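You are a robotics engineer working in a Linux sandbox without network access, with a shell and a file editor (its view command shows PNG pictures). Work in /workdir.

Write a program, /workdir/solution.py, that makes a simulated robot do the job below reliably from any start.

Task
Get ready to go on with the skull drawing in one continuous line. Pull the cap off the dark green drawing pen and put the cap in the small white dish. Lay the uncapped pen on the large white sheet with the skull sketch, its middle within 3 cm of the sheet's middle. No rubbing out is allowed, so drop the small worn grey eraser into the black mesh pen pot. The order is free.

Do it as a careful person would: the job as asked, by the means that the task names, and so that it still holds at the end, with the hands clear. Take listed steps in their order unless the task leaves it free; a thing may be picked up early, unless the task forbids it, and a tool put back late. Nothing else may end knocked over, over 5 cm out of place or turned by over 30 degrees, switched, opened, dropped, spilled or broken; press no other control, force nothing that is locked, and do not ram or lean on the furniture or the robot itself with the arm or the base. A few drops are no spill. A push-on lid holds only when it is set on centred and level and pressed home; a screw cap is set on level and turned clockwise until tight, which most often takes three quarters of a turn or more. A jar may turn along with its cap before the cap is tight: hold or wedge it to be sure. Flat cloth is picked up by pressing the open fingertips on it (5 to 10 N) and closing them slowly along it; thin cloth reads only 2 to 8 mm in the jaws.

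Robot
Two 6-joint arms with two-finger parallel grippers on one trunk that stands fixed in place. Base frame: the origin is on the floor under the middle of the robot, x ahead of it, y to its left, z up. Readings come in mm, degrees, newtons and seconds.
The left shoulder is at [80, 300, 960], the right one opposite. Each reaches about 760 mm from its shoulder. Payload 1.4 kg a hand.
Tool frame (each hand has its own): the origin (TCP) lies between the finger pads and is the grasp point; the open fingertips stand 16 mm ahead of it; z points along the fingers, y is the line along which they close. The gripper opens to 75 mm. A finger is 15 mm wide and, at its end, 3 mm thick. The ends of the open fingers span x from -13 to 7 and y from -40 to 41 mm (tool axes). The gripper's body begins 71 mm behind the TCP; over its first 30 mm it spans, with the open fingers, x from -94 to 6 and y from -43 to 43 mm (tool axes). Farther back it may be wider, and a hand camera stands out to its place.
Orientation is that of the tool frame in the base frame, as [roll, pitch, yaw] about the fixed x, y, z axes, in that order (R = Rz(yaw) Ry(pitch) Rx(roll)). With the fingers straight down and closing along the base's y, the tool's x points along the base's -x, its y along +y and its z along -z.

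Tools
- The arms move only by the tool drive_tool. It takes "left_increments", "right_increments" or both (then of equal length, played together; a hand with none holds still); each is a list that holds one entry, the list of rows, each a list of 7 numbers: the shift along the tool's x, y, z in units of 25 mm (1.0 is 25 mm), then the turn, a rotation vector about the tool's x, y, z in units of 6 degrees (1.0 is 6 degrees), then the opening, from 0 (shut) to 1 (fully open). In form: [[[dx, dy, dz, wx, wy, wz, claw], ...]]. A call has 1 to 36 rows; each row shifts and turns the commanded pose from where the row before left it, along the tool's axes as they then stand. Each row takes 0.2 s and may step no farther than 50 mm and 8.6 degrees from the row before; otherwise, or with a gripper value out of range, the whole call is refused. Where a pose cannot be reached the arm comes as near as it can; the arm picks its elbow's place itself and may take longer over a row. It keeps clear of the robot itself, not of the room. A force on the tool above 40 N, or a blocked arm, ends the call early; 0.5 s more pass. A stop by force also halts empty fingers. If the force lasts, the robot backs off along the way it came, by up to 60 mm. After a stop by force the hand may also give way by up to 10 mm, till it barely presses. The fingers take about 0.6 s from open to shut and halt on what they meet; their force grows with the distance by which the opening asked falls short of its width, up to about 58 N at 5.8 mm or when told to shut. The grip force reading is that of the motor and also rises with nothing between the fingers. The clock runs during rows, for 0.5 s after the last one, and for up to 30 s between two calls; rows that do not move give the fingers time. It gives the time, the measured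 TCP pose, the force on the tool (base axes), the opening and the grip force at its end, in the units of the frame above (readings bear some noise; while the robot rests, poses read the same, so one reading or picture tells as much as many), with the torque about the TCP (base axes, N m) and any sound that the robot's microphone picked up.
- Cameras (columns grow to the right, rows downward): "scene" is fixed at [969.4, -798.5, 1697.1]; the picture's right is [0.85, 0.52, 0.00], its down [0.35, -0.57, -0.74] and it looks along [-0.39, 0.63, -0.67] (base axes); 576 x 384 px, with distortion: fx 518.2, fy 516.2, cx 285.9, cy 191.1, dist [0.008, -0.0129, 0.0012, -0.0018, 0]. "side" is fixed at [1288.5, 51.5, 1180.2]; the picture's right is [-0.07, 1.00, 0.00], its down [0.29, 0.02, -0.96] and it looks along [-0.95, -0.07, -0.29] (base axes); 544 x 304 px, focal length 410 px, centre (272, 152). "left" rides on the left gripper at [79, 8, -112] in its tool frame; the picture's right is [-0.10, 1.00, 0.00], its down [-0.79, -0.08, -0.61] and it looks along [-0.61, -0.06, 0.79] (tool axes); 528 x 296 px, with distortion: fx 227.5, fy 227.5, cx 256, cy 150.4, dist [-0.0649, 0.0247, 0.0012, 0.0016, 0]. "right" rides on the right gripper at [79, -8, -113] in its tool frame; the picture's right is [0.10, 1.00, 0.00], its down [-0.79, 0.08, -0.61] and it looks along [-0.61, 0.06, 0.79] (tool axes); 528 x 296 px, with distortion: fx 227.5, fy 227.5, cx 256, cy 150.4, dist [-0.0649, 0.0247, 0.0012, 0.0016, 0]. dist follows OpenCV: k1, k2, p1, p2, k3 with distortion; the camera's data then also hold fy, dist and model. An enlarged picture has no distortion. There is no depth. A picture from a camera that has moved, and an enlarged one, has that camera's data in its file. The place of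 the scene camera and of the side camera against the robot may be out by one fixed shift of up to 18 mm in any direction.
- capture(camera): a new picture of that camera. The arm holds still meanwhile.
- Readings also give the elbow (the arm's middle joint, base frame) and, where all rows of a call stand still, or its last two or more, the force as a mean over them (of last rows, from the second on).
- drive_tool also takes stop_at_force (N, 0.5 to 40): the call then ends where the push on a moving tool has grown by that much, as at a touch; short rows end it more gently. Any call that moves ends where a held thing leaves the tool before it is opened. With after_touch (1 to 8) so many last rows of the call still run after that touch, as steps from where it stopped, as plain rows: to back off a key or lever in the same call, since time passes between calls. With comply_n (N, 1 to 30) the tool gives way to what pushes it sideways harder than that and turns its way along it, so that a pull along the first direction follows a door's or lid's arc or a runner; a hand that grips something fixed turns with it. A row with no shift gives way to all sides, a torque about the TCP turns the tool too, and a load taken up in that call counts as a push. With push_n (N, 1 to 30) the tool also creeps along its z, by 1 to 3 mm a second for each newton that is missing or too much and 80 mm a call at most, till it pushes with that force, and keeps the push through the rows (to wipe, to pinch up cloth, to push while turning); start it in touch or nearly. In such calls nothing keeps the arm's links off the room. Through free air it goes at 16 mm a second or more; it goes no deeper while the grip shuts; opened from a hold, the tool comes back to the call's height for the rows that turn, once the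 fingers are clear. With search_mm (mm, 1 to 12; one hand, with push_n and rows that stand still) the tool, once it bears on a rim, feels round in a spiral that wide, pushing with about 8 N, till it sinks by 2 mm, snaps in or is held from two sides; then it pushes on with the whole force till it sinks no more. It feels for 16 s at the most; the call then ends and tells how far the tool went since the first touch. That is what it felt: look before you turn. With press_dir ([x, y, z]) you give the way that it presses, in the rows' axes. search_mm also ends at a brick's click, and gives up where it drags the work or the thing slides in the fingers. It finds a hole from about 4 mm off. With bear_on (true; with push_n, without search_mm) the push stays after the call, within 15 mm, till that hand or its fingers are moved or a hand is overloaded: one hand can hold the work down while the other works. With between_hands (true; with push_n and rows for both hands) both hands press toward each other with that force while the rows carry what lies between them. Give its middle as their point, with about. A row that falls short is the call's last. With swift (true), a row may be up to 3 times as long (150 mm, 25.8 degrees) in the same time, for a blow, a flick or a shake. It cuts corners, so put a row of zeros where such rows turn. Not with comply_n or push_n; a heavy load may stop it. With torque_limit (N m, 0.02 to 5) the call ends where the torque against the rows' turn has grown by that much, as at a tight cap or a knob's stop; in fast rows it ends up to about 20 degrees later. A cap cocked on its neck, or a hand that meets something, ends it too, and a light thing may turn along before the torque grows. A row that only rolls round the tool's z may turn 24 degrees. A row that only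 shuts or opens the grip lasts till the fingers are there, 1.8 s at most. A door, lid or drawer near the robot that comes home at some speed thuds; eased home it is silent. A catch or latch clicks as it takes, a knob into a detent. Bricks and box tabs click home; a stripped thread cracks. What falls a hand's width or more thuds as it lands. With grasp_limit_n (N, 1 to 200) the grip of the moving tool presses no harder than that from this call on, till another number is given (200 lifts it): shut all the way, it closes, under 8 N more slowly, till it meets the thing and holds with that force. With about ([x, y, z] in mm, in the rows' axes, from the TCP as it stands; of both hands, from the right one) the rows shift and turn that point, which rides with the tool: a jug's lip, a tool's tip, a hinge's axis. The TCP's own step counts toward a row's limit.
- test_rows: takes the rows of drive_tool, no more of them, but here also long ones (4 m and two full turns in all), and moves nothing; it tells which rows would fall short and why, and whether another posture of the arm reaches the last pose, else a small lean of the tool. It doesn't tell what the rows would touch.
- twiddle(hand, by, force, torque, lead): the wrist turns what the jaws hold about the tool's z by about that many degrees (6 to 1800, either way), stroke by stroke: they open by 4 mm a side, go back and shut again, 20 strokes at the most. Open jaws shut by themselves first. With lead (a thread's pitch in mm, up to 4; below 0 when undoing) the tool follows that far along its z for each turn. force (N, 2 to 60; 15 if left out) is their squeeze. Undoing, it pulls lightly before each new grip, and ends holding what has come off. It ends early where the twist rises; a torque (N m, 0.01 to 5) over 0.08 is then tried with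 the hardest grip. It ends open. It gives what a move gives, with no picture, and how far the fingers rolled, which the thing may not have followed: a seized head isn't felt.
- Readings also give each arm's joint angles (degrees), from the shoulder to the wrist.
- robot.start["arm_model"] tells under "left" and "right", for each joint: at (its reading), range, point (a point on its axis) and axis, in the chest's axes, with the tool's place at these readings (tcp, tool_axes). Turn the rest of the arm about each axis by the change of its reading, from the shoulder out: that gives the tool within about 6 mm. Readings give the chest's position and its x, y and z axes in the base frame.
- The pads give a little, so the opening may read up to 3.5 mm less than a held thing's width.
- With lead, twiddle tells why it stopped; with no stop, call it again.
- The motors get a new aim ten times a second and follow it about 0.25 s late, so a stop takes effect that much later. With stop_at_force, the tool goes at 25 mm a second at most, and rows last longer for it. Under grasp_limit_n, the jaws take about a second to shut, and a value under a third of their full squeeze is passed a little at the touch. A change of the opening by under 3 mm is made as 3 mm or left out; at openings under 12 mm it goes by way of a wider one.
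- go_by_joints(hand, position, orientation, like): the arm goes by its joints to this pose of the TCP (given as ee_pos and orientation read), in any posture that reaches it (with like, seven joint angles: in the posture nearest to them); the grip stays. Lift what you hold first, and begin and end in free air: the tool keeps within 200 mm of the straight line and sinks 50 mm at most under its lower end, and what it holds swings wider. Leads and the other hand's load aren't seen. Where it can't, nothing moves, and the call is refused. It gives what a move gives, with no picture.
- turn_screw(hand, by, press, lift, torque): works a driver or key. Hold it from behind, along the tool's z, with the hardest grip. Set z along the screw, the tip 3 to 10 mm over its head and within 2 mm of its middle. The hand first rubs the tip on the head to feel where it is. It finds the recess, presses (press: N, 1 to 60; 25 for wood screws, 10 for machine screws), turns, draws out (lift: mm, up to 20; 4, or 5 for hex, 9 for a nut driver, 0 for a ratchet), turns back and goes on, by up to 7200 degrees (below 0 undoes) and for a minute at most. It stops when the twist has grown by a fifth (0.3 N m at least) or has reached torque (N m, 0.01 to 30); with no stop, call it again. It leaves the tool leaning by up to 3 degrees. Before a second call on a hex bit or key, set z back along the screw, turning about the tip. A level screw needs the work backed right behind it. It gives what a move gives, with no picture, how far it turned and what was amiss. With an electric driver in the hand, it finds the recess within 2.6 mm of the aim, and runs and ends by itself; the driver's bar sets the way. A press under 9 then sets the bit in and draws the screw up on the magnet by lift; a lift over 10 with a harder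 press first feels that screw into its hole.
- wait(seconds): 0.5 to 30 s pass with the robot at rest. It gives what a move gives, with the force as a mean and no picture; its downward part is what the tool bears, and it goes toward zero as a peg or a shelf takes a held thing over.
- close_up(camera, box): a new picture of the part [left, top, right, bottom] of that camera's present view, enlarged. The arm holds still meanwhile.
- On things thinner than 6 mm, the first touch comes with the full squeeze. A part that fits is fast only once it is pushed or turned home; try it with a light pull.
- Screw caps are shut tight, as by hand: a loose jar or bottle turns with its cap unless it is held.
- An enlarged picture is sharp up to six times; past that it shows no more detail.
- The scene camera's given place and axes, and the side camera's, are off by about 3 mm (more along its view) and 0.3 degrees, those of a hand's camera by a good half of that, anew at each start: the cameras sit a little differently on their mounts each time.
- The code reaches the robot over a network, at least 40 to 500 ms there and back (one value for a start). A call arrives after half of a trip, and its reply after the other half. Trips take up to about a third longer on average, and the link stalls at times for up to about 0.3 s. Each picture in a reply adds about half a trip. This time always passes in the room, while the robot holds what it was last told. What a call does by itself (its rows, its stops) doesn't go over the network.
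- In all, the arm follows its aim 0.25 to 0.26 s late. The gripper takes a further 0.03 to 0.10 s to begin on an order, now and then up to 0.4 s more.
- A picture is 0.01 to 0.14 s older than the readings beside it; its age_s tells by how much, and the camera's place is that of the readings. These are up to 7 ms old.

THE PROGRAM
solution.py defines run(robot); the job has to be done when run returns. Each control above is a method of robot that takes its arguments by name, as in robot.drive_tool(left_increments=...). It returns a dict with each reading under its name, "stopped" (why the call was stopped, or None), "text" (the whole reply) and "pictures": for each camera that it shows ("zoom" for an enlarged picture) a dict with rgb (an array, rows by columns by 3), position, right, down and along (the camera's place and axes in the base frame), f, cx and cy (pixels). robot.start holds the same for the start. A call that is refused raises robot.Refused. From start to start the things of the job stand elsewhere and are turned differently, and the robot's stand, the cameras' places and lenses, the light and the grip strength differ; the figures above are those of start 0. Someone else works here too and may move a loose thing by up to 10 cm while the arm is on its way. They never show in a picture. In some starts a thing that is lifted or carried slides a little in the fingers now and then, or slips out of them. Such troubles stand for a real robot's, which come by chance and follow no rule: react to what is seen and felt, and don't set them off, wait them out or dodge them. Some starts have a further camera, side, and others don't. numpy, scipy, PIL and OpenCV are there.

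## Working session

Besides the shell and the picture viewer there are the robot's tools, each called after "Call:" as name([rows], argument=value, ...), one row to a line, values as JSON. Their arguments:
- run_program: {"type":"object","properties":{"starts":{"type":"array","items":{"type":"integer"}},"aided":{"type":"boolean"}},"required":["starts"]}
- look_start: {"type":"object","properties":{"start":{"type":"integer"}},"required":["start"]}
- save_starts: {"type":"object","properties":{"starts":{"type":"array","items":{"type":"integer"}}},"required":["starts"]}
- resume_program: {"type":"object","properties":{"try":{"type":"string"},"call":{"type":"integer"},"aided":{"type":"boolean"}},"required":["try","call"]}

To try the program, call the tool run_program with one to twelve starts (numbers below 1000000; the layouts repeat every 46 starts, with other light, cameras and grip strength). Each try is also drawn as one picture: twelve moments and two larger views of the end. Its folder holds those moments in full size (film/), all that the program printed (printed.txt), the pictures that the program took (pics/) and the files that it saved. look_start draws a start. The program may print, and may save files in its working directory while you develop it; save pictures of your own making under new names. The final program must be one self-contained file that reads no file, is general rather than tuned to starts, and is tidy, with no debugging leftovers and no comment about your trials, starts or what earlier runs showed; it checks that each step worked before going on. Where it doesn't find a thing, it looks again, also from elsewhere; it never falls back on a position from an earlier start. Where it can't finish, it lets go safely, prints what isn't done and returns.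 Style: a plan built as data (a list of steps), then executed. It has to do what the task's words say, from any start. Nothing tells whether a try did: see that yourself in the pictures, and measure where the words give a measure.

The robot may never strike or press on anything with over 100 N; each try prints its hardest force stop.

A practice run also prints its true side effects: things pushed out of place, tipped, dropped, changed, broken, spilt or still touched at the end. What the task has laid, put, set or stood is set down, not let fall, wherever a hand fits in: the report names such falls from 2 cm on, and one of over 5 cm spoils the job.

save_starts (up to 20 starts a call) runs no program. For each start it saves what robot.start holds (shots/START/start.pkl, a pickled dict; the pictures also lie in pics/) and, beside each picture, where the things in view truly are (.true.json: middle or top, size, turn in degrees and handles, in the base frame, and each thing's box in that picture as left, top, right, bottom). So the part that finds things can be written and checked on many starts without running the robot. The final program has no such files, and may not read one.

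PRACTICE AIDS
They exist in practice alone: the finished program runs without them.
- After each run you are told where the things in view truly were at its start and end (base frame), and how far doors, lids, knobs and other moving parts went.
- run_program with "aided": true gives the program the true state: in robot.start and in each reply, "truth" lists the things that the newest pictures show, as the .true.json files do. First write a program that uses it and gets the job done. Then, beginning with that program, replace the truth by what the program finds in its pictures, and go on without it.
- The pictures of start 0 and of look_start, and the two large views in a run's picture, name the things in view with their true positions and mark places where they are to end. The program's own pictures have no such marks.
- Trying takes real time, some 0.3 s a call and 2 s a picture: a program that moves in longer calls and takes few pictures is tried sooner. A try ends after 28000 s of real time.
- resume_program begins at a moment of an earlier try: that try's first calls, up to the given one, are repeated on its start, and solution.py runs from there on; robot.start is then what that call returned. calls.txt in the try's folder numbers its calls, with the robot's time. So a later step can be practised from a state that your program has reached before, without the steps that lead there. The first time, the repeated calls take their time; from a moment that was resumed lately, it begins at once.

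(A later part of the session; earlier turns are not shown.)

```bash
cd /workdir && cat dev/tr.sh && W=200 dev/tr.sh 024_start108 1 100
```

```text
#!/bin/bash
# tr.sh RUNPREFIX [from-pattern] [to-pattern]
d=$(ls -d /workdir/runs/$1* | tail -1)
grep -v -E "capture|close_up|^park|^find" $d/trace.txt | sed -n "/${2:-.}/,/${3:-NEVERMATCH}/p" | sed -e "s/('true', /T/; s/ \+/ /g; s/\[ /[/g" | cut -c1-${W:-140}
 1 2.3 l n7 [300.4 480.5 945.9] lean 0.7 roll 0.3 lag [-0.4 -0.5 4.1] F [2.3, 2.2, -0.8] w 75.0 0.1 
 2 4.7 r n7 [298.6 -479.8 945.3] lean 0.7 roll -0.2 lag [1.4 -0.2 4.7] F [2.0, -1.1, -1.6] w 75.0 0.2 
 see sheet pic 4 [638.7 201.4 -45.3] 0.95/0.84 T[639.0, 209.0, 750.0])
 see dish pic 4 [244.1 248. 0. ] 0.80/1.00 T[247.0, 253.0, 765.0])
 see dish pic 5 [244.1 248. 0. ] 0.89/1.00 T[247.0, 253.0, 765.0])
 see pot pic 5 [525.1 -61.9 0. ] 0.74/1.00 T[527.0, -53.0, 799.0])
 see pot pic 6 [524.1 -61.9 0. ] 0.76/1.00 T[527.0, -53.0, 799.0])
 see eraser pic 6 [554.6 -145.4 4. ] 0.82/1.00 T[553.0, -134.0, 754.0])
 see eraser pic 7 [555.5 -144.9 4. ] 0.81/1.00 T[553.0, -134.0, 754.0])
 see capped pen pic 7 [410.2 5.3 -137.7] 0.80/1.00 T[411.0, 12.0, 756.0])
 see capped pen pic 8 [408.8 4.1 -137.7] 0.90/1.00 T[411.0, 12.0, 756.0])
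 cal l True [7.3 -6.7 2.3] s [7.4 -3.8 -5.3]
 cal r True [11.9 -13.4 4.1] s [7.4 -2.4 -6.8]
== check find the things on the desk True
== check drop the eraser into the pot False
== STEP drop the eraser into the pot
fetch eraser
 see eraser pic 9 [564.7 -145.4 4. ] 0.82/1.00 T[553.0, -134.0, 754.0])
 see eraser pic 10 [564.7 -145.4 4. ] 0.81/1.00 T[553.0, -134.0, 754.0])
take right eraser
 14 17.4 r n1 [300.5 -497. 951.9] lean 2.9 roll -1.5 lag [0.9 0.9 2. ] F [-1.7, 1.5, -2.4] w 52.0 0.0 
 15 22.5 r n20 [553.3 -213.2 890.5] lean 43.6 roll -0.3 lag [1.5 3. -4.4] F [-10.0, 1.3, -0.9] w 52.0 0.1 
 cal r True [-4.8 10.5 -2. ] s [8.3 3.4 -7.3]
 see eraser pic 11 [567. -141. 7.] 0.86/1.00 T[553.0, -134.0, 754.0])
 see capped pen pic 12 [422.3 9. -137.7] 0.79/1.00 T[411.0, 12.0, 756.0])
 see dish pic 12 [259.2 250.1 0. ] 0.82/1.00 T[247.0, 253.0, 765.0])
 see pot pic 12 [536.8 -56.1 0. ] 0.76/1.00 T[527.0, -53.0, 799.0])
 see sheet pic 12 [651.7 206.2 -45.3] 0.97/0.62 T[639.0, 209.0, 750.0])
 18 27.4 r n9 [566.6 -148.7 807.7] lean 44.2 roll -0.8 lag [-2.8 2.7 -6.6] F [-1.7, -0.6, 2.0] w 52.0 0.1 
 cal r True [-0.3 0.8 -0.5] s [9.6 3.9 -6.9]
 see eraser pic 13 [568.6 -141.6 7. ] 0.85/1.00 T[553.0, -134.0, 754.0])
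 20 30.2 r n3 [565.7 -147.7 782.8] lean 44.0 roll -0.0 lag [-3.6 0.8 -8.4] F [0.4, -0.2, 1.8] w 52.0 0.1 
 cal r True [-0.2 1.1 -0. ] s [9.8 3.9 -7.4]
 see eraser pic 14 [568.2 -143.7 16. ] 0.80/0.93 T[553.0, -134.0, 754.0])
 22 33.1 r n3 [561.5 -146.8 801.4] lean 43.8 roll 1.3 lag [4. 0.2 9.4] F [9.9, 0.9, -2.9] w 52.0 0.0 
 23 34.9 r n4 [539.3 -201.4 881.8] lean 44.0 roll 0.2 lag [-0.3 -2.3 4.1] F [9.4, 0.0, 0.2] w 52.0 0.0 
 cal r True [1. 3.2 1.2] s [9.8 4.9 -8.9]
 see eraser pic 15 [567.8 -138.3 7. ] 0.82/1.00 T[553.0, -134.0, 754.0])
 see capped pen pic 16 [425.6 11.4 -137.7] 0.79/1.00 T[411.0, 12.0, 756.0])
 see dish pic 16 [260.9 253.2 0. ] 0.83/1.00 T[247.0, 253.0, 765.0])
 see pot pic 16 [539.5 -54.8 0. ] 0.76/1.00 T[527.0, -53.0, 799.0])
 see sheet pic 16 [652.5 208.7 -45. ] 0.97/0.62 T[639.0, 209.0, 750.0])
 26 38.9 r n4 [560.1 -202.4 889.8] lean 43.5 roll -0.4 lag [1.4 -1. -3.7] F [-5.7, 1.5, -0.8] w 52.0 0.1 
 cal r True [0.7 1. -0.9] s [9.1 5.2 -9.9]
 see eraser pic 17 [568.6 -138.6 1. ] 0.85/1.00 T[553.0, -134.0, 754.0])
 see capped pen pic 18 [424.9 11.3 -137.7] 0.80/1.00 T[411.0, 12.0, 756.0])
 see dish pic 18 [261.8 252.4 0. ] 0.84/1.00 T[247.0, 253.0, 765.0])
 see pot pic 18 [538.7 -54.4 0. ] 0.77/1.00 T[527.0, -53.0, 799.0])
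 see sheet pic 18 [652. 206.6 -45.4] 0.97/0.63 T[639.0, 209.0, 750.0])
 29 43.9 r n9 [568.7 -148.6 810.5] lean 44.7 roll -0.3 lag [-3.1 1.3 -8.6] F [0.7, 0.2, 2.4] w 52.0 0.0 
 cal r True [-0.4 -3.1 0.4] s [9. 5.2 -9.3]
 see eraser pic 19 [568.7 -139.8 7. ] 0.84/1.00 T[553.0, -134.0, 754.0])
 31 46.8 r n3 [563.2 -149.5 777.3] lean 43.4 roll 0.5 lag [-1.3 2.9 -4.9] F [-3.8, -0.5, 0.8] w 52.0 0.0 
 cal r True [-0.2 0.2 -0.7] s [8.8 5.3 -10.2]
 see eraser pic 20 [568. -139.7 10. ] 0.59/0.90 T[553.0, -134.0, 754.0])
 33 49.1 r n1 [563.7 -149.2 769.5] lean 44.6 roll 0.1 lag [-1.7 -0. 2. ] F [8.6, 0.6, -1.7] w 52.0 0.0 
 34 50.4 r n1 [563.2 -150.3 769.4] lean 44.4 roll 0.2 lag [-2. -1.8 2. ] F [11.4, 0.0, -2.7] w 52.0 0.2 
 35 51.6 r n1 [563.3 -151.1 768.9] lean 44.4 roll 0.2 lag [-2.4 -2.8 -2.9] F [5.6, 0.5, 1.6] w 51.9 0.1 
 36 52.9 r n1 [563.3 -150.9 768.7] lean 44.5 roll 0.1 lag [-2.5 -3. -7.7] F [5.0, -1.0, 3.7] w 51.9 0.0 
 37 56.5 r n1 [563.1 -151.6 768.6] lean 44.5 roll -0.2 lag [-2.3 -2.3 -7.5] F [4.0, -0.6, 2.0] w 0.0 34.0 {'grasp_limit_n': 25} 
!! call 37 take the jaws read 0 mm, which is not the eraser
let_go
 38 57.8 r n1 [563.2 -151.8 768.9] lean 44.5 roll -0.2 lag [-2.3 -2.1 -2.3] F [7.8, -0.6, -0.3] w 0.0 34.5 
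 39 60.4 r n4 [559.1 -152.1 768.7] lean 44.2 roll 0.9 lag [1.8 -1.8 -2.3] F [-3.6, 1.2, 0.7] w 12.8 0.1 
 40 62.2 r n4 [555.8 -152.6 804.7] lean 43.7 roll 1.7 lag [3.5 0.6 10.2] F [1.3, 0.5, -2.5] w 12.8 0.0 
 41 66.9 r n18 [303. -480.4 947.5] lean 0.2 roll 0.1 lag [-3. 0.4 2.6] F [3.6, -1.5, 0.8] w 12.8 0.1 
== check drop the eraser into the pot False
== STEP drop the eraser into the pot
fetch eraser
 see eraser pic 21 [571.7 -124.7 356. ] 0.81/1.00 T[557.0, -122.0, 754.0])
 see eraser pic 22 [571.7 -124.7 0. ] 0.80/1.00 T[557.0, -122.0, 754.0])
take right eraser
 44 70.2 r n1 [302.6 -480.6 947.3] lean 0.2 roll 0.2 lag [-2.6 0.6 2.8] F [2.8, -1.0, -0.5] w 51.7 0.2 
 45 75.4 r n20 [567.8 -179.3 869.4] lean 43.8 roll -0.1 lag [1. 4. -3.4] F [-12.2, 0.4, 0.0] w 51.7 0.0 
 cal r True [0.9 0.1 -1.7] s [7.5 5.7 -10.5]
 see eraser pic 23 [571.6 -126.8 -6. ] 0.86/1.00 T[557.0, -122.0, 754.0])
 see capped pen pic 24 [424.5 12.7 -137.7] 0.79/1.00 T[411.0, 12.0, 756.0])
 see dish pic 24 [260.7 252.8 0. ] 0.84/1.00 T[247.0, 253.0, 765.0])
 see pot pic 24 [537.9 -53.7 0. ] 0.77/1.00 T[527.0, -53.0, 799.0])
 see sheet pic 24 [650.7 209.3 -45. ] 0.97/0.62 T[639.0, 209.0, 750.0])
 48 79.8 r n7 [569.8 -132. 803.9] lean 44.4 roll 0.1 lag [-1. 2. -1.4] F [-3.4, 0.2, 0.0] w 51.7 0.0 
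 cal r True [-2.3 1.4 1. ] s [6.9 6.2 -10.5]
 see eraser pic 25 [571. -126.8 0. ] 0.86/0.96 T[557.0, -122.0, 754.0])
 50 82.7 r n3 [567.7 -133.5 783.7] lean 43.4 roll -0.2 lag [-0.7 1.1 -4. ] F [-3.8, -0.7, 1.7] w 51.7 0.0 
 cal r True [-0.7 2.1 -0. ] s [7.1 6.3 -10.8]
 see eraser pic 26 [571.3 -127.7 9. ] 0.84/0.88 T[557.0, -122.0, 754.0])
 52 85.2 r n1 [569.3 -138.6 780.2] lean 44.0 roll -0.5 lag [-1.9 -0.5 -4.1] F [-8.4, 1.0, 2.6] w 51.7 0.1 
 53 86.7 r n2 [567.1 -140.1 768.7] lean 44.1 roll 0.3 lag [-1.1 -0.6 -8.9] F [-4.6, 0.2, 2.7] w 51.7 0.0 
 54 87.9 r n1 [567. -140.1 768.6] lean 44.2 roll 0.3 lag [-1.2 -0.7 -13.8] F [-3.5, -0.1, 3.8] w 51.7 0.0 
 55 91.4 r n1 [569.9 -139.1 768.5] lean 45.0 roll -0.1 lag [-4.1 -1.7 -13.6] F [2.4, -0.7, 3.0] w 0.0 44.1 {'grasp_limit_n': 25} 
!! call 55 take the jaws read 0 mm, which is not the eraser
let_go
 56 92.6 r n1 [570.1 -139.1 768.9] lean 45.0 roll -0.1 lag [-3.9 -1.6 -2.4] F [-0.2, -0.1, -0.5] w 0.0 43.2 
 57 94.5 r n4 [563.6 -139. 769.1] lean 45.1 roll 1.5 lag [2.5 -1.7 -2.9] F [-4.7, -0.5, 1.3] w 12.1 0.1 
 58 96.4 r n4 [560.8 -139.7 804.6] lean 44.9 roll 2.5 lag [2.9 0.6 10.2] F [10.4, 0.0, -2.1] w 12.1 0.1 
 59 101.4 r n20 [302.8 -481.3 947.3] lean 0.2 roll 0.1 lag [-2.8 1.3 2.7] F [6.1, -4.1, 0.8] w 12.1 0.1 
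== check drop the eraser into the pot False
== STEP drop the eraser into the pot
fetch eraser
 see eraser pic 27 [574.1 -111.8 20. ] 0.84/1.00 T[560.0, -111.0, 754.0])
 see eraser pic 28 [574.4 -111.2 20. ] 0.84/1.00 T[560.0, -111.0, 754.0])
take right eraser
 62 104.7 r n1 [302.5 -480.8 947.3] lean 0.3 roll 0.1 lag [-2.5 0.8 2.7] F [3.6, -0.9, 0.2] w 52.0 0.1 
 63 109.8 r n20 [570.8 -165.6 870.3] lean 43.8 roll -0.1 lag [0.7 2.8 -4.2] F [-8.5, -1.4, -0.2] w 52.0 0.1 
 cal r True [1.7 -3.3 -2.2] s [5.7 7. -11.4]
 see eraser pic 29 [572.6 -111.7 26. ] 0.79/0.93 T[560.0, -111.0, 754.0])
 see capped pen pic 30 [422.7 13.6 -137.7] 0.80/1.00 T[411.0, 12.0, 756.0])
 see dish pic 30 [258.7 254. 0. ] 0.84/1.00 T[247.0, 253.0, 765.0])
 see pot pic 30 [536. -52.3 0. ] 0.77/1.00 T[527.0, -53.0, 799.0])
 see sheet pic 30 [650.2 209.4 -45. ] 0.97/0.62 T[639.0, 209.0, 750.0])
 66 114.5 r n7 [570.4 -120.5 802.6] lean 44.6 roll -0.1 lag [-0.5 2.7 -1.1] F [2.5, -0.5, 0.6] w 52.0 0.0 
 cal r True [-2.1 2.3 1.8] s [5.1 7.4 -11.3]
 see eraser pic 31 [573.4 -111.8 29. ] 0.75/0.88 T[560.0, -111.0, 754.0])
 68 117.2 r n2 [570.5 -118.2 786.6] lean 44.1 roll -0.0 lag [-0.5 0.1 -6.6] F [-4.5, -0.5, 1.7] w 52.0 0.1 
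 cal r True [-0.4 0.7 -0.1] s [5.1 7.4 -11.6]
 see eraser pic 32 [574. -114.1 38. ] 0.73/0.83 T[560.0, -111.0, 754.0])
 70 120.0 r n2 [573. -124.2 779.4] lean 43.8 roll -0.4 lag [-2.3 -3.6 -5.9] F [2.8, 0.3, 0.3] w 52.0 0.1 
 71 121.2 r n1 [573.1 -130.5 778.4] lean 43.7 roll -0.1 lag [-4.2 -1. -4.9] F [1.9, 1.4, 0.8] w 52.0 0.1 
 72 122.5 r n1 [567.3 -131.3 770.4] lean 43.7 roll 0.7 lag [-0.3 2.2 3.1] F [5.9, 0.8, -0.9] w 52.0 0.0 
 73 123.7 r n1 [572.3 -128.4 771.8] lean 43.9 roll -0.3 lag [-1.5 2.6 -4.7] F [2.2, 0.1, 0.3] w 52.0 0.0 
 74 125.0 r n1 [574.5 -128. 770.2] lean 44.0 roll -0.8 lag [-3.8 2.1 -8. ] F [-4.1, -0.7, 2.2] w 52.0 0.0 
 75 128.6 r n1 [574.6 -126.8 769. ] lean 44.7 roll -0.7 lag [-3.9 0.9 -6.8] F [-0.8, -0.4, 0.9] w 0.0 43.6 {'grasp_limit_n': 25} 
!! call 75 take the jaws read 0 mm, which is not the eraser
let_go
 76 129.9 r n1 [574.1 -126.9 769. ] lean 44.6 roll -0.6 lag [-3.3 1. -2.1] F [1.6, 0.8, 1.0] w 0.0 44.1 
 77 132.5 r n4 [572.5 -127.5 769.2] lean 44.5 roll 0.0 lag [-1.7 1.6 -2.4] F [-3.2, -0.8, 0.5] w 12.9 0.1 
 78 134.3 r n4 [569.5 -129.4 804.8] lean 44.3 roll 1.2 lag [3. 1.8 10. ] F [-3.0, 0.4, -2.3] w 12.9 0.0 
 79 139.2 r n19 [303.5 -480.9 948. ] lean 0.3 roll 0.3 lag [-3.5 1. 2. ] F [6.8, -3.3, 1.5] w 12.9 0.0 
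== check drop the eraser into the pot False
== STEP drop the eraser into the pot
fetch eraser
 see eraser pic 33 [576.6 -99.5 20. ] 0.84/1.00 T[565.0, -99.0, 754.0])
 see eraser pic 34 [576.9 -98.7 24. ] 0.84/1.00 T[565.0, -99.0, 754.0])
shift_pot
 82 142.8 r n1 [302.2 -480.2 948.1] lean 0.4 roll 0.3 lag [-2.2 0.3 1.9] F [1.7, -0.8, -0.2] w 36.0 0.0 
 83 147.3 r n17 [547.2 -91. 903. ] lean 32.0 roll -0.1 lag [2.4 2.8 -3.1] F [-10.0, -4.3, -1.3] w 36.0 0.1 
 cal r True [0.7 -0.1 0.3] s [5.3 6.4 -11.6]
 see pot pic 36 [535.7 -52.9 0. ] 0.78/0.89 T[527.0, -53.0, 799.0])
 see capped pen pic 36 [423.2 13.7 -137.7] 0.79/1.00 T[411.0, 12.0, 756.0])
 see dish pic 36 [258.4 252.4 0. ] 0.84/1.00 T[247.0, 253.0, 765.0])
 see eraser pic 36 [577.8 -100.1 18. ] 0.84/1.00 T[565.0, -99.0, 754.0])
 see sheet pic 36 [648.6 210. -45. ] 0.98/0.62 T[639.0, 209.0, 750.0])
 86 150.9 r n2 [553.8 -87.5 887.6] lean 32.8 roll -0.4 lag [-1.7 1.2 -9.6] F [0.9, 0.1, 2.7] w 36.0 0.0 
 cal r True [0.4 -1.1 0.1] s [5.5 5.5 -11.5]
 see pot pic 38 [535.8 -53.7 0. ] 0.78/0.84 T[527.0, -53.0, 799.0])
 89 154.5 r n3 [549.7 -89.4 857.3] lean 31.9 roll 0.2 lag [-1.9 0.4 -7.8] F [0.1, 0.8, 2.7] w 36.0 0.2 
 90 155.9 r n2 [551.4 -89.2 843. ] lean 32.1 roll 0.2 lag [-3.4 -0.5 -7.8] F [3.3, 1.3, 2.4] w 36.0 0.1 
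 91 159.6 r n1 [549.7 -90.2 839. ] lean 31.7 roll 0.2 lag [-1.7 0.5 -3.9] F [-2.7, -0.9, 0.6] w 5.8 23.4 {'grasp_limit_n': 20} 
 92 161.0 r n2 [543.1 -92.9 840.7] lean 29.5 roll 0.6 lag [5.3 3.4 12.1] F [-2.9, -0.5, -3.1] w 5.8 23.2 
 93 162.9 r n4 [551.4 -56.1 866.9] lean 32.6 roll 0.1 lag [2.4 6.3 2.9] F [-3.2, -1.8, -1.1] w 5.8 23.7 
 94 164.3 r n2 [549. -52.9 854.2] lean 31.5 roll 0.1 lag [2.8 6. 1.6] F [-7.7, -4.1, -1.1] w 5.8 23.1 
 95 165.8 r n2 [551.7 -50.9 841.9] lean 32.2 roll -0.0 lag [0.4 3.6 -3.1] F [1.7, 0.6, 1.5] w 5.8 23.1 
 96 167.1 r n1 [553.6 -50.6 840.4] lean 32.7 roll -0.0 lag [-1.5 3.3 -6.6] F [6.4, 1.8, 4.7] w 5.8 23.1 
 97 168.5 r n1 [553.7 -50.8 840.2] lean 32.6 roll -0.0 lag [-1.6 3.5 -1.8] F [-4.3, -2.6, 0.0] w 5.8 23.5 
 98 170.6 r n4 [553.7 -48.9 840.2] lean 32.9 roll 0.2 lag [-1.7 1.6 -1.8] F [-2.9, -1.9, -0.3] w 41.3 0.0 
 99 172.7 r n5 [552.7 -50.6 881.3] lean 31.7 roll 0.3 lag [1.3 1.8 11.5] F [-0.7, 0.0, -2.7] w 41.3 0.1 
 100 177.8 r n20 [304.1 -479.9 946.6] lean 0.2 roll 0.2 lag [-4. -0.1 3.4] F [4.3, -1.1, -0.2] w 41.3 0.2 
 see pot pic 39 [535. -14.7 0. ] 0.76/1.00 T[526.0, -14.0, 799.0])
 see pot pic 40 [535.5 -15.8 0. ] 0.82/1.00 T[526.0, -14.0, 799.0])
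take right eraser
 103 180.9 r n1 [303.6 -480.2 946.5] lean 0.3 roll 0.2 lag [-3.6 0.2 3.5] F [3.1, -1.1, -0.7] w 52.4 0.0 
 104 185.6 r n18 [559. -168.1 888.1] lean 43.7 roll 0.3 lag [2.6 2.8 -2.1] F [-10.7, -0.8, -0.7] w 52.4 0.1 
 cal r True [0.1 -1.2 1.5] s [5.4 5.3 -11.9]
 see eraser pic 41 [577. -101.3 27. ] 0.79/1.00 T[565.0, -99.0, 754.0])
 see capped pen pic 42 [422.9 12.2 -137.7] 0.79/1.00 T[411.0, 12.0, 756.0])
 see dish pic 42 [258.8 253.2 0. ] 0.84/1.00 T[247.0, 253.0, 765.0])
 see pot pic 42 [535.6 -14.9 0. ] 0.77/1.00 T[526.0, -14.0, 799.0])
 see sheet pic 42 [649.9 207.8 -45. ] 0.97/0.62 T[639.0, 209.0, 750.0])
 107 190.5 r n9 [576.8 -107.8 811.3] lean 45.2 roll -0.8 lag [-2.4 0.7 -7.8] F [-1.6, 0.2, 1.4] w 52.4 0.0 
 cal r True [-0.5 0.1 -1.1] s [5.3 5.3 -12.1]
 see eraser pic 43 [577.7 -101.6 30. ] 0.75/1.00 T[565.0, -99.0, 754.0])
 109 193.3 r n3 [571. -111. 776.9] lean 43.5 roll 0.5 lag [-0.1 1. -3.6] F [-8.5, -0.9, 0.1] w 52.4 0.1 
 cal r True [-0.5 0.3 0.1] s [5.1 5.1 -12.4]
 see eraser pic 44 None T[565.0, -99.0, 754.0])
 see eraser pic 45 None T[565.0, -99.0, 754.0])
 see eraser pic 45 None T[565.0, -99.0, 754.0])
 112 196.6 r n1 [572.9 -112.8 777.1] lean 43.5 roll -0.2 lag [0.1 -1.3 -3.7] F [-9.9, 0.3, 1.8] w 52.4 0.1 
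 113 198.2 r n2 [576.6 -115.2 769.3] lean 44.0 roll -0.7 lag [-3.7 -1.2 -8.9] F [-2.9, -0.5, 2.9] w 52.4 0.0 
 114 199.4 r n1 [576.5 -115.1 769.2] lean 44.1 roll -0.6 lag [-3.8 -1.4 -13.9] F [-0.6, 0.9, 3.7] w 52.4 0.5 
 115 202.4 r n1 [577.8 -114.4 769.2] lean 45.3 roll -0.7 lag [-5.1 -2.1 -13.9] F [-6.1, -0.7, 3.3] w 20.2 21.9 {'grasp_limit_n': 25} 
 116 204.3 r n4 [575.5 -114.9 799.9] lean 45.1 roll -0.0 lag [2.3 0.5 9. ] F [0.0, 0.2, -2.1] w 20.2 21.8 
deliver right pot
 117 207.8 r n11 [528.4 -22.3 896.6] lean 33.4 roll 0.5 lag [1.2 1.4 6.2] F [11.1, 5.5, 0.8] w 20.4 21.8 
 cal r True [0.5 -0.1 -1.3] s [5. 4.4 -12.7]
 see pot pic 47 [535.1 -15.7 0. ] 0.78/0.84 T[526.0, -14.0, 799.0])
 see capped pen pic 47 [417.5 6.3 -137.7] 0.80/0.48 T[411.0, 12.0, 756.0])
 see dish pic 47 [259. 251.3 0. ] 0.85/1.00 T[247.0, 253.0, 765.0])
 see sheet pic 47 [648.5 208. -45. ] 0.97/0.62 T[639.0, 209.0, 750.0])
 120 211.2 r n2 [529.7 -22.5 884.3] lean 34.0 roll -0.2 lag [0.7 2.4 4.8] F [4.1, 1.9, 0.2] w 20.4 22.0 
 cal r True [0.2 -0.1 -0.1] s [4.9 4.4 -12.9]
 see pot pic 49 [535.1 -15.2 0. ] 0.77/0.81 T[526.0, -14.0, 799.0])
 123 214.6 r n2 [531.6 -20.7 875.9] lean 35.0 roll -0.7 lag [-1.8 2.1 -4.1] F [7.1, 2.1, 1.1] w 20.4 22.2 
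 124 215.8 r n1 [530.3 -20.7 870.4] lean 34.5 roll -0.2 lag [-3.1 1.7 -7.5] F [-3.1, -1.9, 0.1] w 20.4 21.9 
 125 217.3 r n2 [527.9 -21.4 849.7] lean 33.6 roll 0.2 lag [-2.1 2. -6.4] F [-0.6, -1.8, 1.1] w 20.4 22.0 
 see pot pic 50 [536.2 -15.2 0. ] 0.78/0.70 T[526.0, -14.0, 799.0])
 127 219.6 r n1 [528.2 -22.1 849.5] lean 33.6 roll 0.2 lag [-2.4 2.7 -1.8] F [-8.6, -2.6, -0.9] w 20.4 22.4 
 128 221.7 r n4 [527.6 -21.1 849.8] lean 33.6 roll 0.2 lag [-1.8 1.7 -2.1] F [-3.9, -1.6, 0.0] w 32.5 0.0 
 129 223.7 r n5 [527.2 -22.5 896.5] lean 32.6 roll 0.9 lag [0.4 1.4 11.3] F [8.8, 3.0, -1.7] w 32.5 0.1 
 130 228.6 r n19 [304.2 -482.1 947. ] lean 0.2 roll 0.2 lag [-4.2 2.1 3.1] F [6.5, -2.8, 2.3] w 32.5 0.0 
 see pot pic 51 [535.6 -16. 0. ] 0.73/1.00 T[526.0, -14.0, 799.0])
 see pot pic 52 [535.6 -16.5 0. ] 0.78/1.00 T[526.0, -14.0, 799.0])
== check drop the eraser into the pot True
== check pull the cap off the pen False
== STEP pull the cap off the pen
 see capped pen pic 53 [422.5 10.8 -137.7] 0.79/1.00 T[411.0, 12.0, 756.0])
 see capped pen pic 54 [420.8 9.3 -137.7] 0.91/1.00 T[411.0, 12.0, 756.0])
take right capped pen
 135 233.3 r n1 [303.7 -482.1 946.9] lean 0.4 roll 0.2 lag [-3.7 2.1 3.1] F [3.1, -1.6, 0.4] w 38.4 0.0 
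 136 237.3 r n14 [326.7 -76.6 885.2] lean 41.4 roll 0.3 lag [0.2 0.5 0.9] F [2.6, 0.8, -0.6] w 38.4 0.2 
 cal r True [1.3 1.1 3.2] s [4.9 4.6 -14.3]
 see capped pen pic 55 [423.6 12.5 -137.7] 0.84/1.00 T[411.0, 12.0, 756.0])
 see dish pic 56 [260.1 250.3 0. ] 0.85/1.00 T[247.0, 253.0, 765.0])
 see pot pic 56 [536.2 -15. 0. ] 0.73/1.00 T[526.0, -14.0, 799.0])
 see sheet pic 56 [650. 207. -45.] 0.97/0.62 T[639.0, 209.0, 750.0])
 139 242.2 r n9 [367.8 -39.4 807.5] lean 42.2 roll -0.2 lag [2.2 4. 0.4] F [-2.7, -3.1, 2.5] w 38.4 0.0 
 cal r True [-0.2 -2.4 -0.3] s [4.9 4.4 -14. ]
 see capped pen pic 57 [422.8 11.8 -137.7] 0.82/1.00 T[411.0, 12.0, 756.0])
 141 245.1 r n3 [369.1 -35.6 781.9] lean 42.1 roll -0.3 lag [2.3 2.7 -0.5] F [-2.5, -3.8, 3.1] w 38.4 0.0 
 cal r True [0. -0.1 -0.2] s [4.8 4.5 -14.2]
 see capped pen pic 58 None T[411.0, 12.0, 756.0])
 see capped pen pic 59 [419.8 8.1 -137.2] 0.81/0.86 T[411.0, 12.0, 756.0])
 144 248.4 r n1 [365. -40.8 777.8] lean 41.8 roll 0.1 lag [1. -0.4 2. ] F [1.8, 1.8, 0.2] w 38.4 0.1 
 145 249.7 r n1 [362.2 -45.6 775.1] lean 41.4 roll 0.3 lag [2.4 1.3 4.6] F [2.0, 2.4, -3.1] w 38.4 0.0 
 146 251.0 r n1 [365.5 -42. 771.8] lean 43.3 roll -0.2 lag [0.4 -0.8 -2.7] F [0.4, -0.3, 3.4] w 38.4 0.1 
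 147 252.3 r n1 [366.9 -42. 768.9] lean 43.6 roll -0.1 lag [-1. -0.9 -4.8] F [-1.5, -1.5, 5.4] w 38.4 0.0 
 148 253.5 r n1 [367. -42.1 768.8] lean 43.9 roll -0.2 lag [-1.2 -0.9 -9.6] F [-6.2, -4.4, 12.2] w 38.4 0.0 
 149 255.5 r n1 [367.6 -41.3 768.5] lean 44.3 roll -0.2 lag [-1.9 -1.7 -9.3] F [-4.2, -4.0, 6.8] w 14.5 42.9 {'grasp_limit_n': 50} 
 150 257.4 r n4 [365.5 -43.5 803.4] lean 43.7 roll -0.1 lag [2.3 2.3 5.6] F [-0.7, -0.5, -3.5] w 14.5 43.1 
set_aside right left
 151 260.0 r n6 [380.5 9.9 808. ] lean 42.3 roll -0.1 lag [0.7 0.2 -1.8] F [-5.6, -3.3, 1.0] w 14.5 43.0 
 cal r True [-2.1 1.8 -1.6] s [4.7 4.6 -14.2]
 153 262.9 r n3 [381.3 9.2 781.1] lean 41.5 roll 0.0 lag [0.6 1. -2.9] F [-1.5, 0.3, 1.7] w 14.5 42.3 
 154 264.4 r n2 [385.7 15. 770.2] lean 43.4 roll -0.9 lag [-4.1 -4.1 -8.7] F [1.7, -0.2, 2.6] w 14.5 42.5 
 155 265.6 r n1 [387.1 16.2 768.8] lean 43.9 roll -1.1 lag [-5.7 -5.4 -12.2] F [-2.2, -1.4, 4.1] w 14.3 42.1 
take left capped pen
 156 267.1 l n1 [310.3 487.1 949.9] lean 2.6 roll -0.6 lag [-1.4 -1.4 -0. ] F [1.6, -0.2, 0.7] w 38.1 0.1 
 157 272.5 l n22 [414.3 131.9 857.9] lean 36.4 roll -0.0 lag [-1.2 -3.2 -1.2] F [4.8, 1.4, 0.3] w 38.1 0.1 
 cal l True [2.2 2.7 -0.8] s [4.7 4.9 -14.1]
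 see capped pen pic 61 [406.5 88.7 255.5] 0.82/0.69 T[396.0, 90.0, 756.0])
 see dish pic 62 None T[247.0, 253.0, 765.0])
 see pot pic 62 [535.9 -15.2 0. ] 0.74/1.00 T[526.0, -14.0, 799.0])
 see sheet pic 62 [648.5 208.5 -45. ] 0.97/0.62 T[639.0, 209.0, 750.0])
 160 276.9 l n5 [413.8 112.1 810. ] lean 37.2 roll 0.8 lag [-2.7 -2.6 -4.2] F [-4.9, 1.4, 2.7] w 38.1 0.0 
 cal l True [0.1 0.4 0.1] s [4.7 4.9 -14.2]
 see capped pen pic 63 [406.5 88.7 255.5] 0.84/0.83 T[396.0, 91.0, 756.0])
 162 279.7 l n3 [413.5 111.9 782.2] lean 37.1 roll 0.3 lag [-3.8 -1.9 -4.6] F [0.0, 0.4, 1.5] w 38.1 0.1 
 cal l True [0.3 0.2 0.5] s [4.7 5. -14. ]
 see capped pen pic 64 [406.4 88.8 255.5] 0.88/0.80 T[396.0, 91.0, 756.0])
 164 282.3 l n1 [411.5 114.5 779.4] lean 37.0 roll -0.1 lag [-1.7 -0.4 -3.2] F [-3.6, 0.4, 1.8] w 38.1 0.0 
 165 283.6 l n1 [410.8 115.9 777.6] lean 37.0 roll -0.5 lag [1. -0.2 -1.5] F [-4.2, 0.0, 1.1] w 38.1 0.1 
 166 284.8 l n1 [413.4 116.6 777.5] lean 37.0 roll -0.2 lag [1.2 -0.6 -1.4] F [-4.7, 0.7, -1.0] w 38.1 0.0 
 167 286.3 l n2 [416.2 115.7 767. ] lean 37.0 roll 0.2 lag [-1.5 -0.1 -3.7] F [-3.8, -0.2, 3.0] w 38.1 0.0 
 168 287.5 l n1 [416. 115.6 766.4] lean 37.0 roll 0.1 lag [-1.3 -0.1 -8. ] F [-2.7, 0.8, 3.6] w 38.1 0.0 
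 169 289.9 l n1 [415.5 114.6 766.3] lean 37.1 roll 0.1 lag [-0.8 0.9 -7.9] F [0.3, 1.3, 4.0] w 10.9 40.9 {'grasp_limit_n': 50} 
pull_apart right left
 170 292.0 l n5 [412.9 114.7 800.2] lean 37.4 roll -0.6 lag [2.7 -0.2 6. ] F [-0.2, 0.0, -2.9] w 10.7 40.4 
 170 292.0 r n5 [385.5 16.4 803.4] lean 43.8 roll -0.6 lag [2.9 0.5 5.2] F [3.7, 2.4, -2.2] w 14.3 42.2 
 171 293.6 l n3 [414.7 114.3 808.3] lean 38.1 roll 0.5 lag [3.5 10.6 2.1] F [0.1, -3.2, -0.9] w 10.7 40.6 
 171 293.6 r n3 [386.5 13. 811.2] lean 45.5 roll -1.9 lag [-1. -6.9 0.7] F [4.8, 5.5, -1.7] w 14.3 42.3 
 172 295.3 l n3 [416. 114.7 811.8] lean 39.2 roll 0.9 lag [4.6 20.8 -0.7] F [-1.3, -6.9, -1.0] w 10.7 40.7 
 172 295.3 r n3 [387. 10.9 816.4] lean 45.9 roll -2.1 lag [-4.7 -15.4 -4.4] F [4.2, 7.9, -3.0] w 14.3 42.5 
 173 296.9 l n3 [416.2 114.9 818.5] lean 39.5 roll 0.3 lag [6.5 31.3 -4.9] F [-4.5, -7.0, 0.6] w 10.7 40.7 
 173 296.9 r n3 [388.1 9. 822.8] lean 46.8 roll -1.9 lag [-9.1 -24.2 -10.5] F [3.0, 8.5, -3.1] w 14.3 41.6 
 174 298.6 l n3 [416.4 114.6 823.5] lean 39.7 roll 0.1 lag [9. 42.4 -7.6] F [-5.3, -10.2, 0.5] w 10.7 40.5 
 174 298.6 r n3 [388.1 7.1 828.3] lean 46.3 roll -2.1 lag [-13.5 -33.1 -15.4] F [3.9, 11.0, -5.4] w 14.3 41.8 
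 175 300.3 l n3 [418. 114.7 830. ] lean 39.7 roll 0.6 lag [10. 53.1 -11.5] F [-6.1, -11.8, -0.6] w 10.7 40.1 
 175 300.3 r n3 [388.8 5.9 834.2] lean 46.1 roll -2.3 lag [-18.9 -42.6 -21.2] F [4.9, 13.5, -3.3] w 14.3 41.6 
 176 301.9 l n3 [420.5 114.9 836.5] lean 39.6 roll 0.5 lag [9.7 64. -15.7] F [-1.1, -14.1, -0.2] w 10.7 40.4 
 176 301.9 r n3 [391.1 4.4 839.7] lean 46.6 roll -2.6 lag [-26. -51.7 -26.3] F [5.6, 15.5, -4.5] w 14.3 41.8 
 177 303.5 l n3 [434.1 190.1 822.8] lean 23.9 roll -1.0 lag [-1.4 0.6 -1.8] F [-3.1, 0.8, 1.0] w 10.7 40.6 
 177 303.5 r n3 [361.2 -55.2 810.6] lean 33.2 roll 3.6 lag [-0.3 -2.7 1.4] F [1.3, 2.8, -1.4] w 14.3 41.4 
 178 306.2 l n8 [433.2 182.7 811.6] lean 36.4 roll 0.3 lag [-0.1 -0.5 -2.1] F [-0.6, -1.4, 1.1] w 10.7 40.2 
 178 306.2 r n8 [384.1 -6.4 813.6] lean 44.0 roll -1.5 lag [-0.8 3.7 -2. ] F [-2.1, -3.4, 1.7] w 14.3 41.4 
== check pull the cap off the pen True
== check lay the pen on the middle of the sheet False
== STEP lay the pen on the middle of the sheet
deliver left sheet
 179 310.1 l n14 [630.4 223.4 808. ] lean 38.1 roll 0.2 lag [-2.8 2.6 -10.1] F [0.0, -0.2, 2.8] w 10.7 40.0 
 see sheet pic 65 [647.4 209.7 -45. ] 0.96/0.50 T[639.0, 209.0, 750.0])
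 see dish pic 65 [259.7 249.6 0. ] 0.85/0.91 T[247.0, 253.0, 765.0])
 see pot pic 65 [535.6 -15.4 0. ] 0.74/1.00 T[526.0, -14.0, 799.0])
 181 312.7 l n3 [625.5 226.4 779.3] lean 36.8 roll 0.1 lag [-2.1 3.3 -7.6] F [-0.6, -0.1, 1.5] w 10.7 40.5 
 182 314.2 l n2 [627.9 226.5 768.3] lean 37.1 roll 0.3 lag [-3.6 3.9 -10.2] F [-2.7, 0.2, 3.0] w 10.7 40.3 
 183 315.6 l n1 [630.1 226.8 768. ] lean 37.5 roll 0.6 lag [-6. 3.6 -14.7] F [-1.6, -0.3, 4.0] w 10.5 40.1 
 see sheet pic 66 [652. 207.5 -45. ] 0.97/0.48 T[641.0, 209.0, 750.0])
 185 317.9 l n2 [630. 226.5 768.9] lean 37.5 roll 0.6 lag [-5.5 3.8 -3. ] F [1.5, -1.1, -1.0] w 10.5 40.4 
 186 324.5 l n4 [628.3 227.5 768.7] lean 37.0 roll 0.1 lag [-3.8 2.9 -2.9] F [2.0, -1.7, -0.2] w 22.8 0.0 
 187 326.5 l n5 [624.6 228.2 811.1] lean 36.1 roll -0.4 lag [3.9 -0.8 11.4] F [0.9, -0.3, -2.7] w 22.8 0.1 
 188 330.6 l n15 [303.8 480.7 947.7] lean 0.4 roll -0.4 lag [-3.7 -0.6 2.3] F [4.8, 1.8, 2.0] w 22.8 0.0 
 see sheet pic 67 [647.4 207.5 -44.6] 0.97/0.62 T[638.0, 209.0, 750.0])
 see pen pic 67 [645. 206.3 317.4] 0.85/1.00 T[635.0, 207.0, 756.0])
 see pen pic 68 [644.7 206.6 317.4] 0.92/1.00 T[635.0, 207.0, 756.0])
== check lay the pen on the middle of the sheet True
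== check put the cap in the dish False
== STEP put the cap in the dish
deliver right dish
 191 336.9 r n18 [259.4 231.2 820. ] lean 42.0 roll 0.1 lag [0.3 3.4 -2.8] F [-2.0, -4.0, 1.0] w 14.1 41.5 
 cal r True [1.1 -2.8 -7.4] s [4.6 4.8 -14.4]
 see dish pic 70 [262.8 251.4 0. ] 0.88/0.71 T[247.0, 253.0, 765.0])
 see pen pic 70 [643.9 207.1 317.4] 0.85/1.00 T[635.0, 207.0, 756.0])
 see pot pic 70 [535.6 -15.4 0. ] 0.73/1.00 T[526.0, -14.0, 799.0])
 see sheet pic 70 [647.4 207.3 -44.3] 0.97/0.62 T[638.0, 209.0, 750.0])
 194 340.5 r n2 [264.1 235.8 803.9] lean 42.1 roll -0.2 lag [-1.2 3.9 -3.5] F [1.4, 1.8, 0.9] w 14.1 41.2 
 cal r True [-0.4 0.1 0. ] s [4.6 4.9 -14.4]
 see dish pic 72 [262.8 251.5 0. ] 0.90/0.62 T[247.0, 253.0, 765.0])
 197 343.8 r n2 [264.1 240.2 797. ] lean 42.8 roll -0.6 lag [-2.6 0.1 -9.2] F [0.2, -0.6, 1.2] w 14.1 41.1 
 198 345.1 r n1 [261.1 235.9 787.8] lean 41.6 roll 0.2 lag [-1. 0.6 -5.8] F [-2.0, -4.8, 1.5] w 14.1 40.6 
 199 346.6 r n2 [263.1 238.8 779.7] lean 42.2 roll -0.0 lag [-1.4 -1.8 -10.3] F [-1.2, -1.7, 1.9] w 14.1 40.6 
 see dish pic 73 [262.8 252.5 0. ] 0.90/0.47 T[247.0, 253.0, 765.0])
 201 348.7 r n1 [263.7 238.5 780.1] lean 42.2 roll -0.0 lag [-1.9 -1.4 -2.5] F [0.3, 0.7, -0.6] w 14.1 40.5 
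 202 350.6 r n4 [262.9 236.8 778.8] lean 41.8 roll 0.2 lag [-1.1 0.3 -1.2] F [-0.5, -2.2, 0.0] w 25.8 0.1 
 203 352.6 r n5 [261. 232.6 820.8] lean 40.8 roll 0.7 lag [1.9 4.3 11.3] F [2.3, 6.0, -3.0] w 25.8 0.1 
 204 360.6 r n34 [304. -481.9 947.4] lean 0.3 roll 0.3 lag [-4.1 1.9 2.7] F [2.4, -0.7, 1.6] w 25.8 0.1 
 see dish pic 74 [259.9 251.5 0. ] 0.85/1.00 T[248.0, 253.0, 765.0])
 see dish pic 75 [259.9 251.5 0. ] 0.93/1.00 T[248.0, 253.0, 765.0])
== check put the cap in the dish True
== check take the hands clear True
== check find the things on the desk True
 see pot pic 76 [535.6 -15.4 0. ] 0.74/1.00 T[526.0, -14.0, 799.0])
 see pot pic 77 [535.6 -14.9 0. ] 0.79/1.00 T[526.0, -14.0, 799.0])
== check drop the eraser into the pot True
== check pull the cap off the pen True
 see sheet pic 78 [647.4 207.4 -44.3] 0.97/0.62 T[638.0, 209.0, 750.0])
 see pen pic 78 [644.7 206.4 317.4] 0.85/1.00 T[635.0, 207.0, 756.0])
 see pen pic 79 [644.7 206.4 317.4] 0.92/1.00 T[635.0, 207.0, 756.0])
== check lay the pen on the middle of the sheet True
 see dish pic 80 [260.8 250.6 0. ] 0.85/1.00 T[248.0, 253.0, 765.0])
 see dish pic 81 [259.9 250.6 0. ] 0.93/1.00 T[248.0, 253.0, 765.0])
== check put the cap in the dish True
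== check take the hands clear True
```

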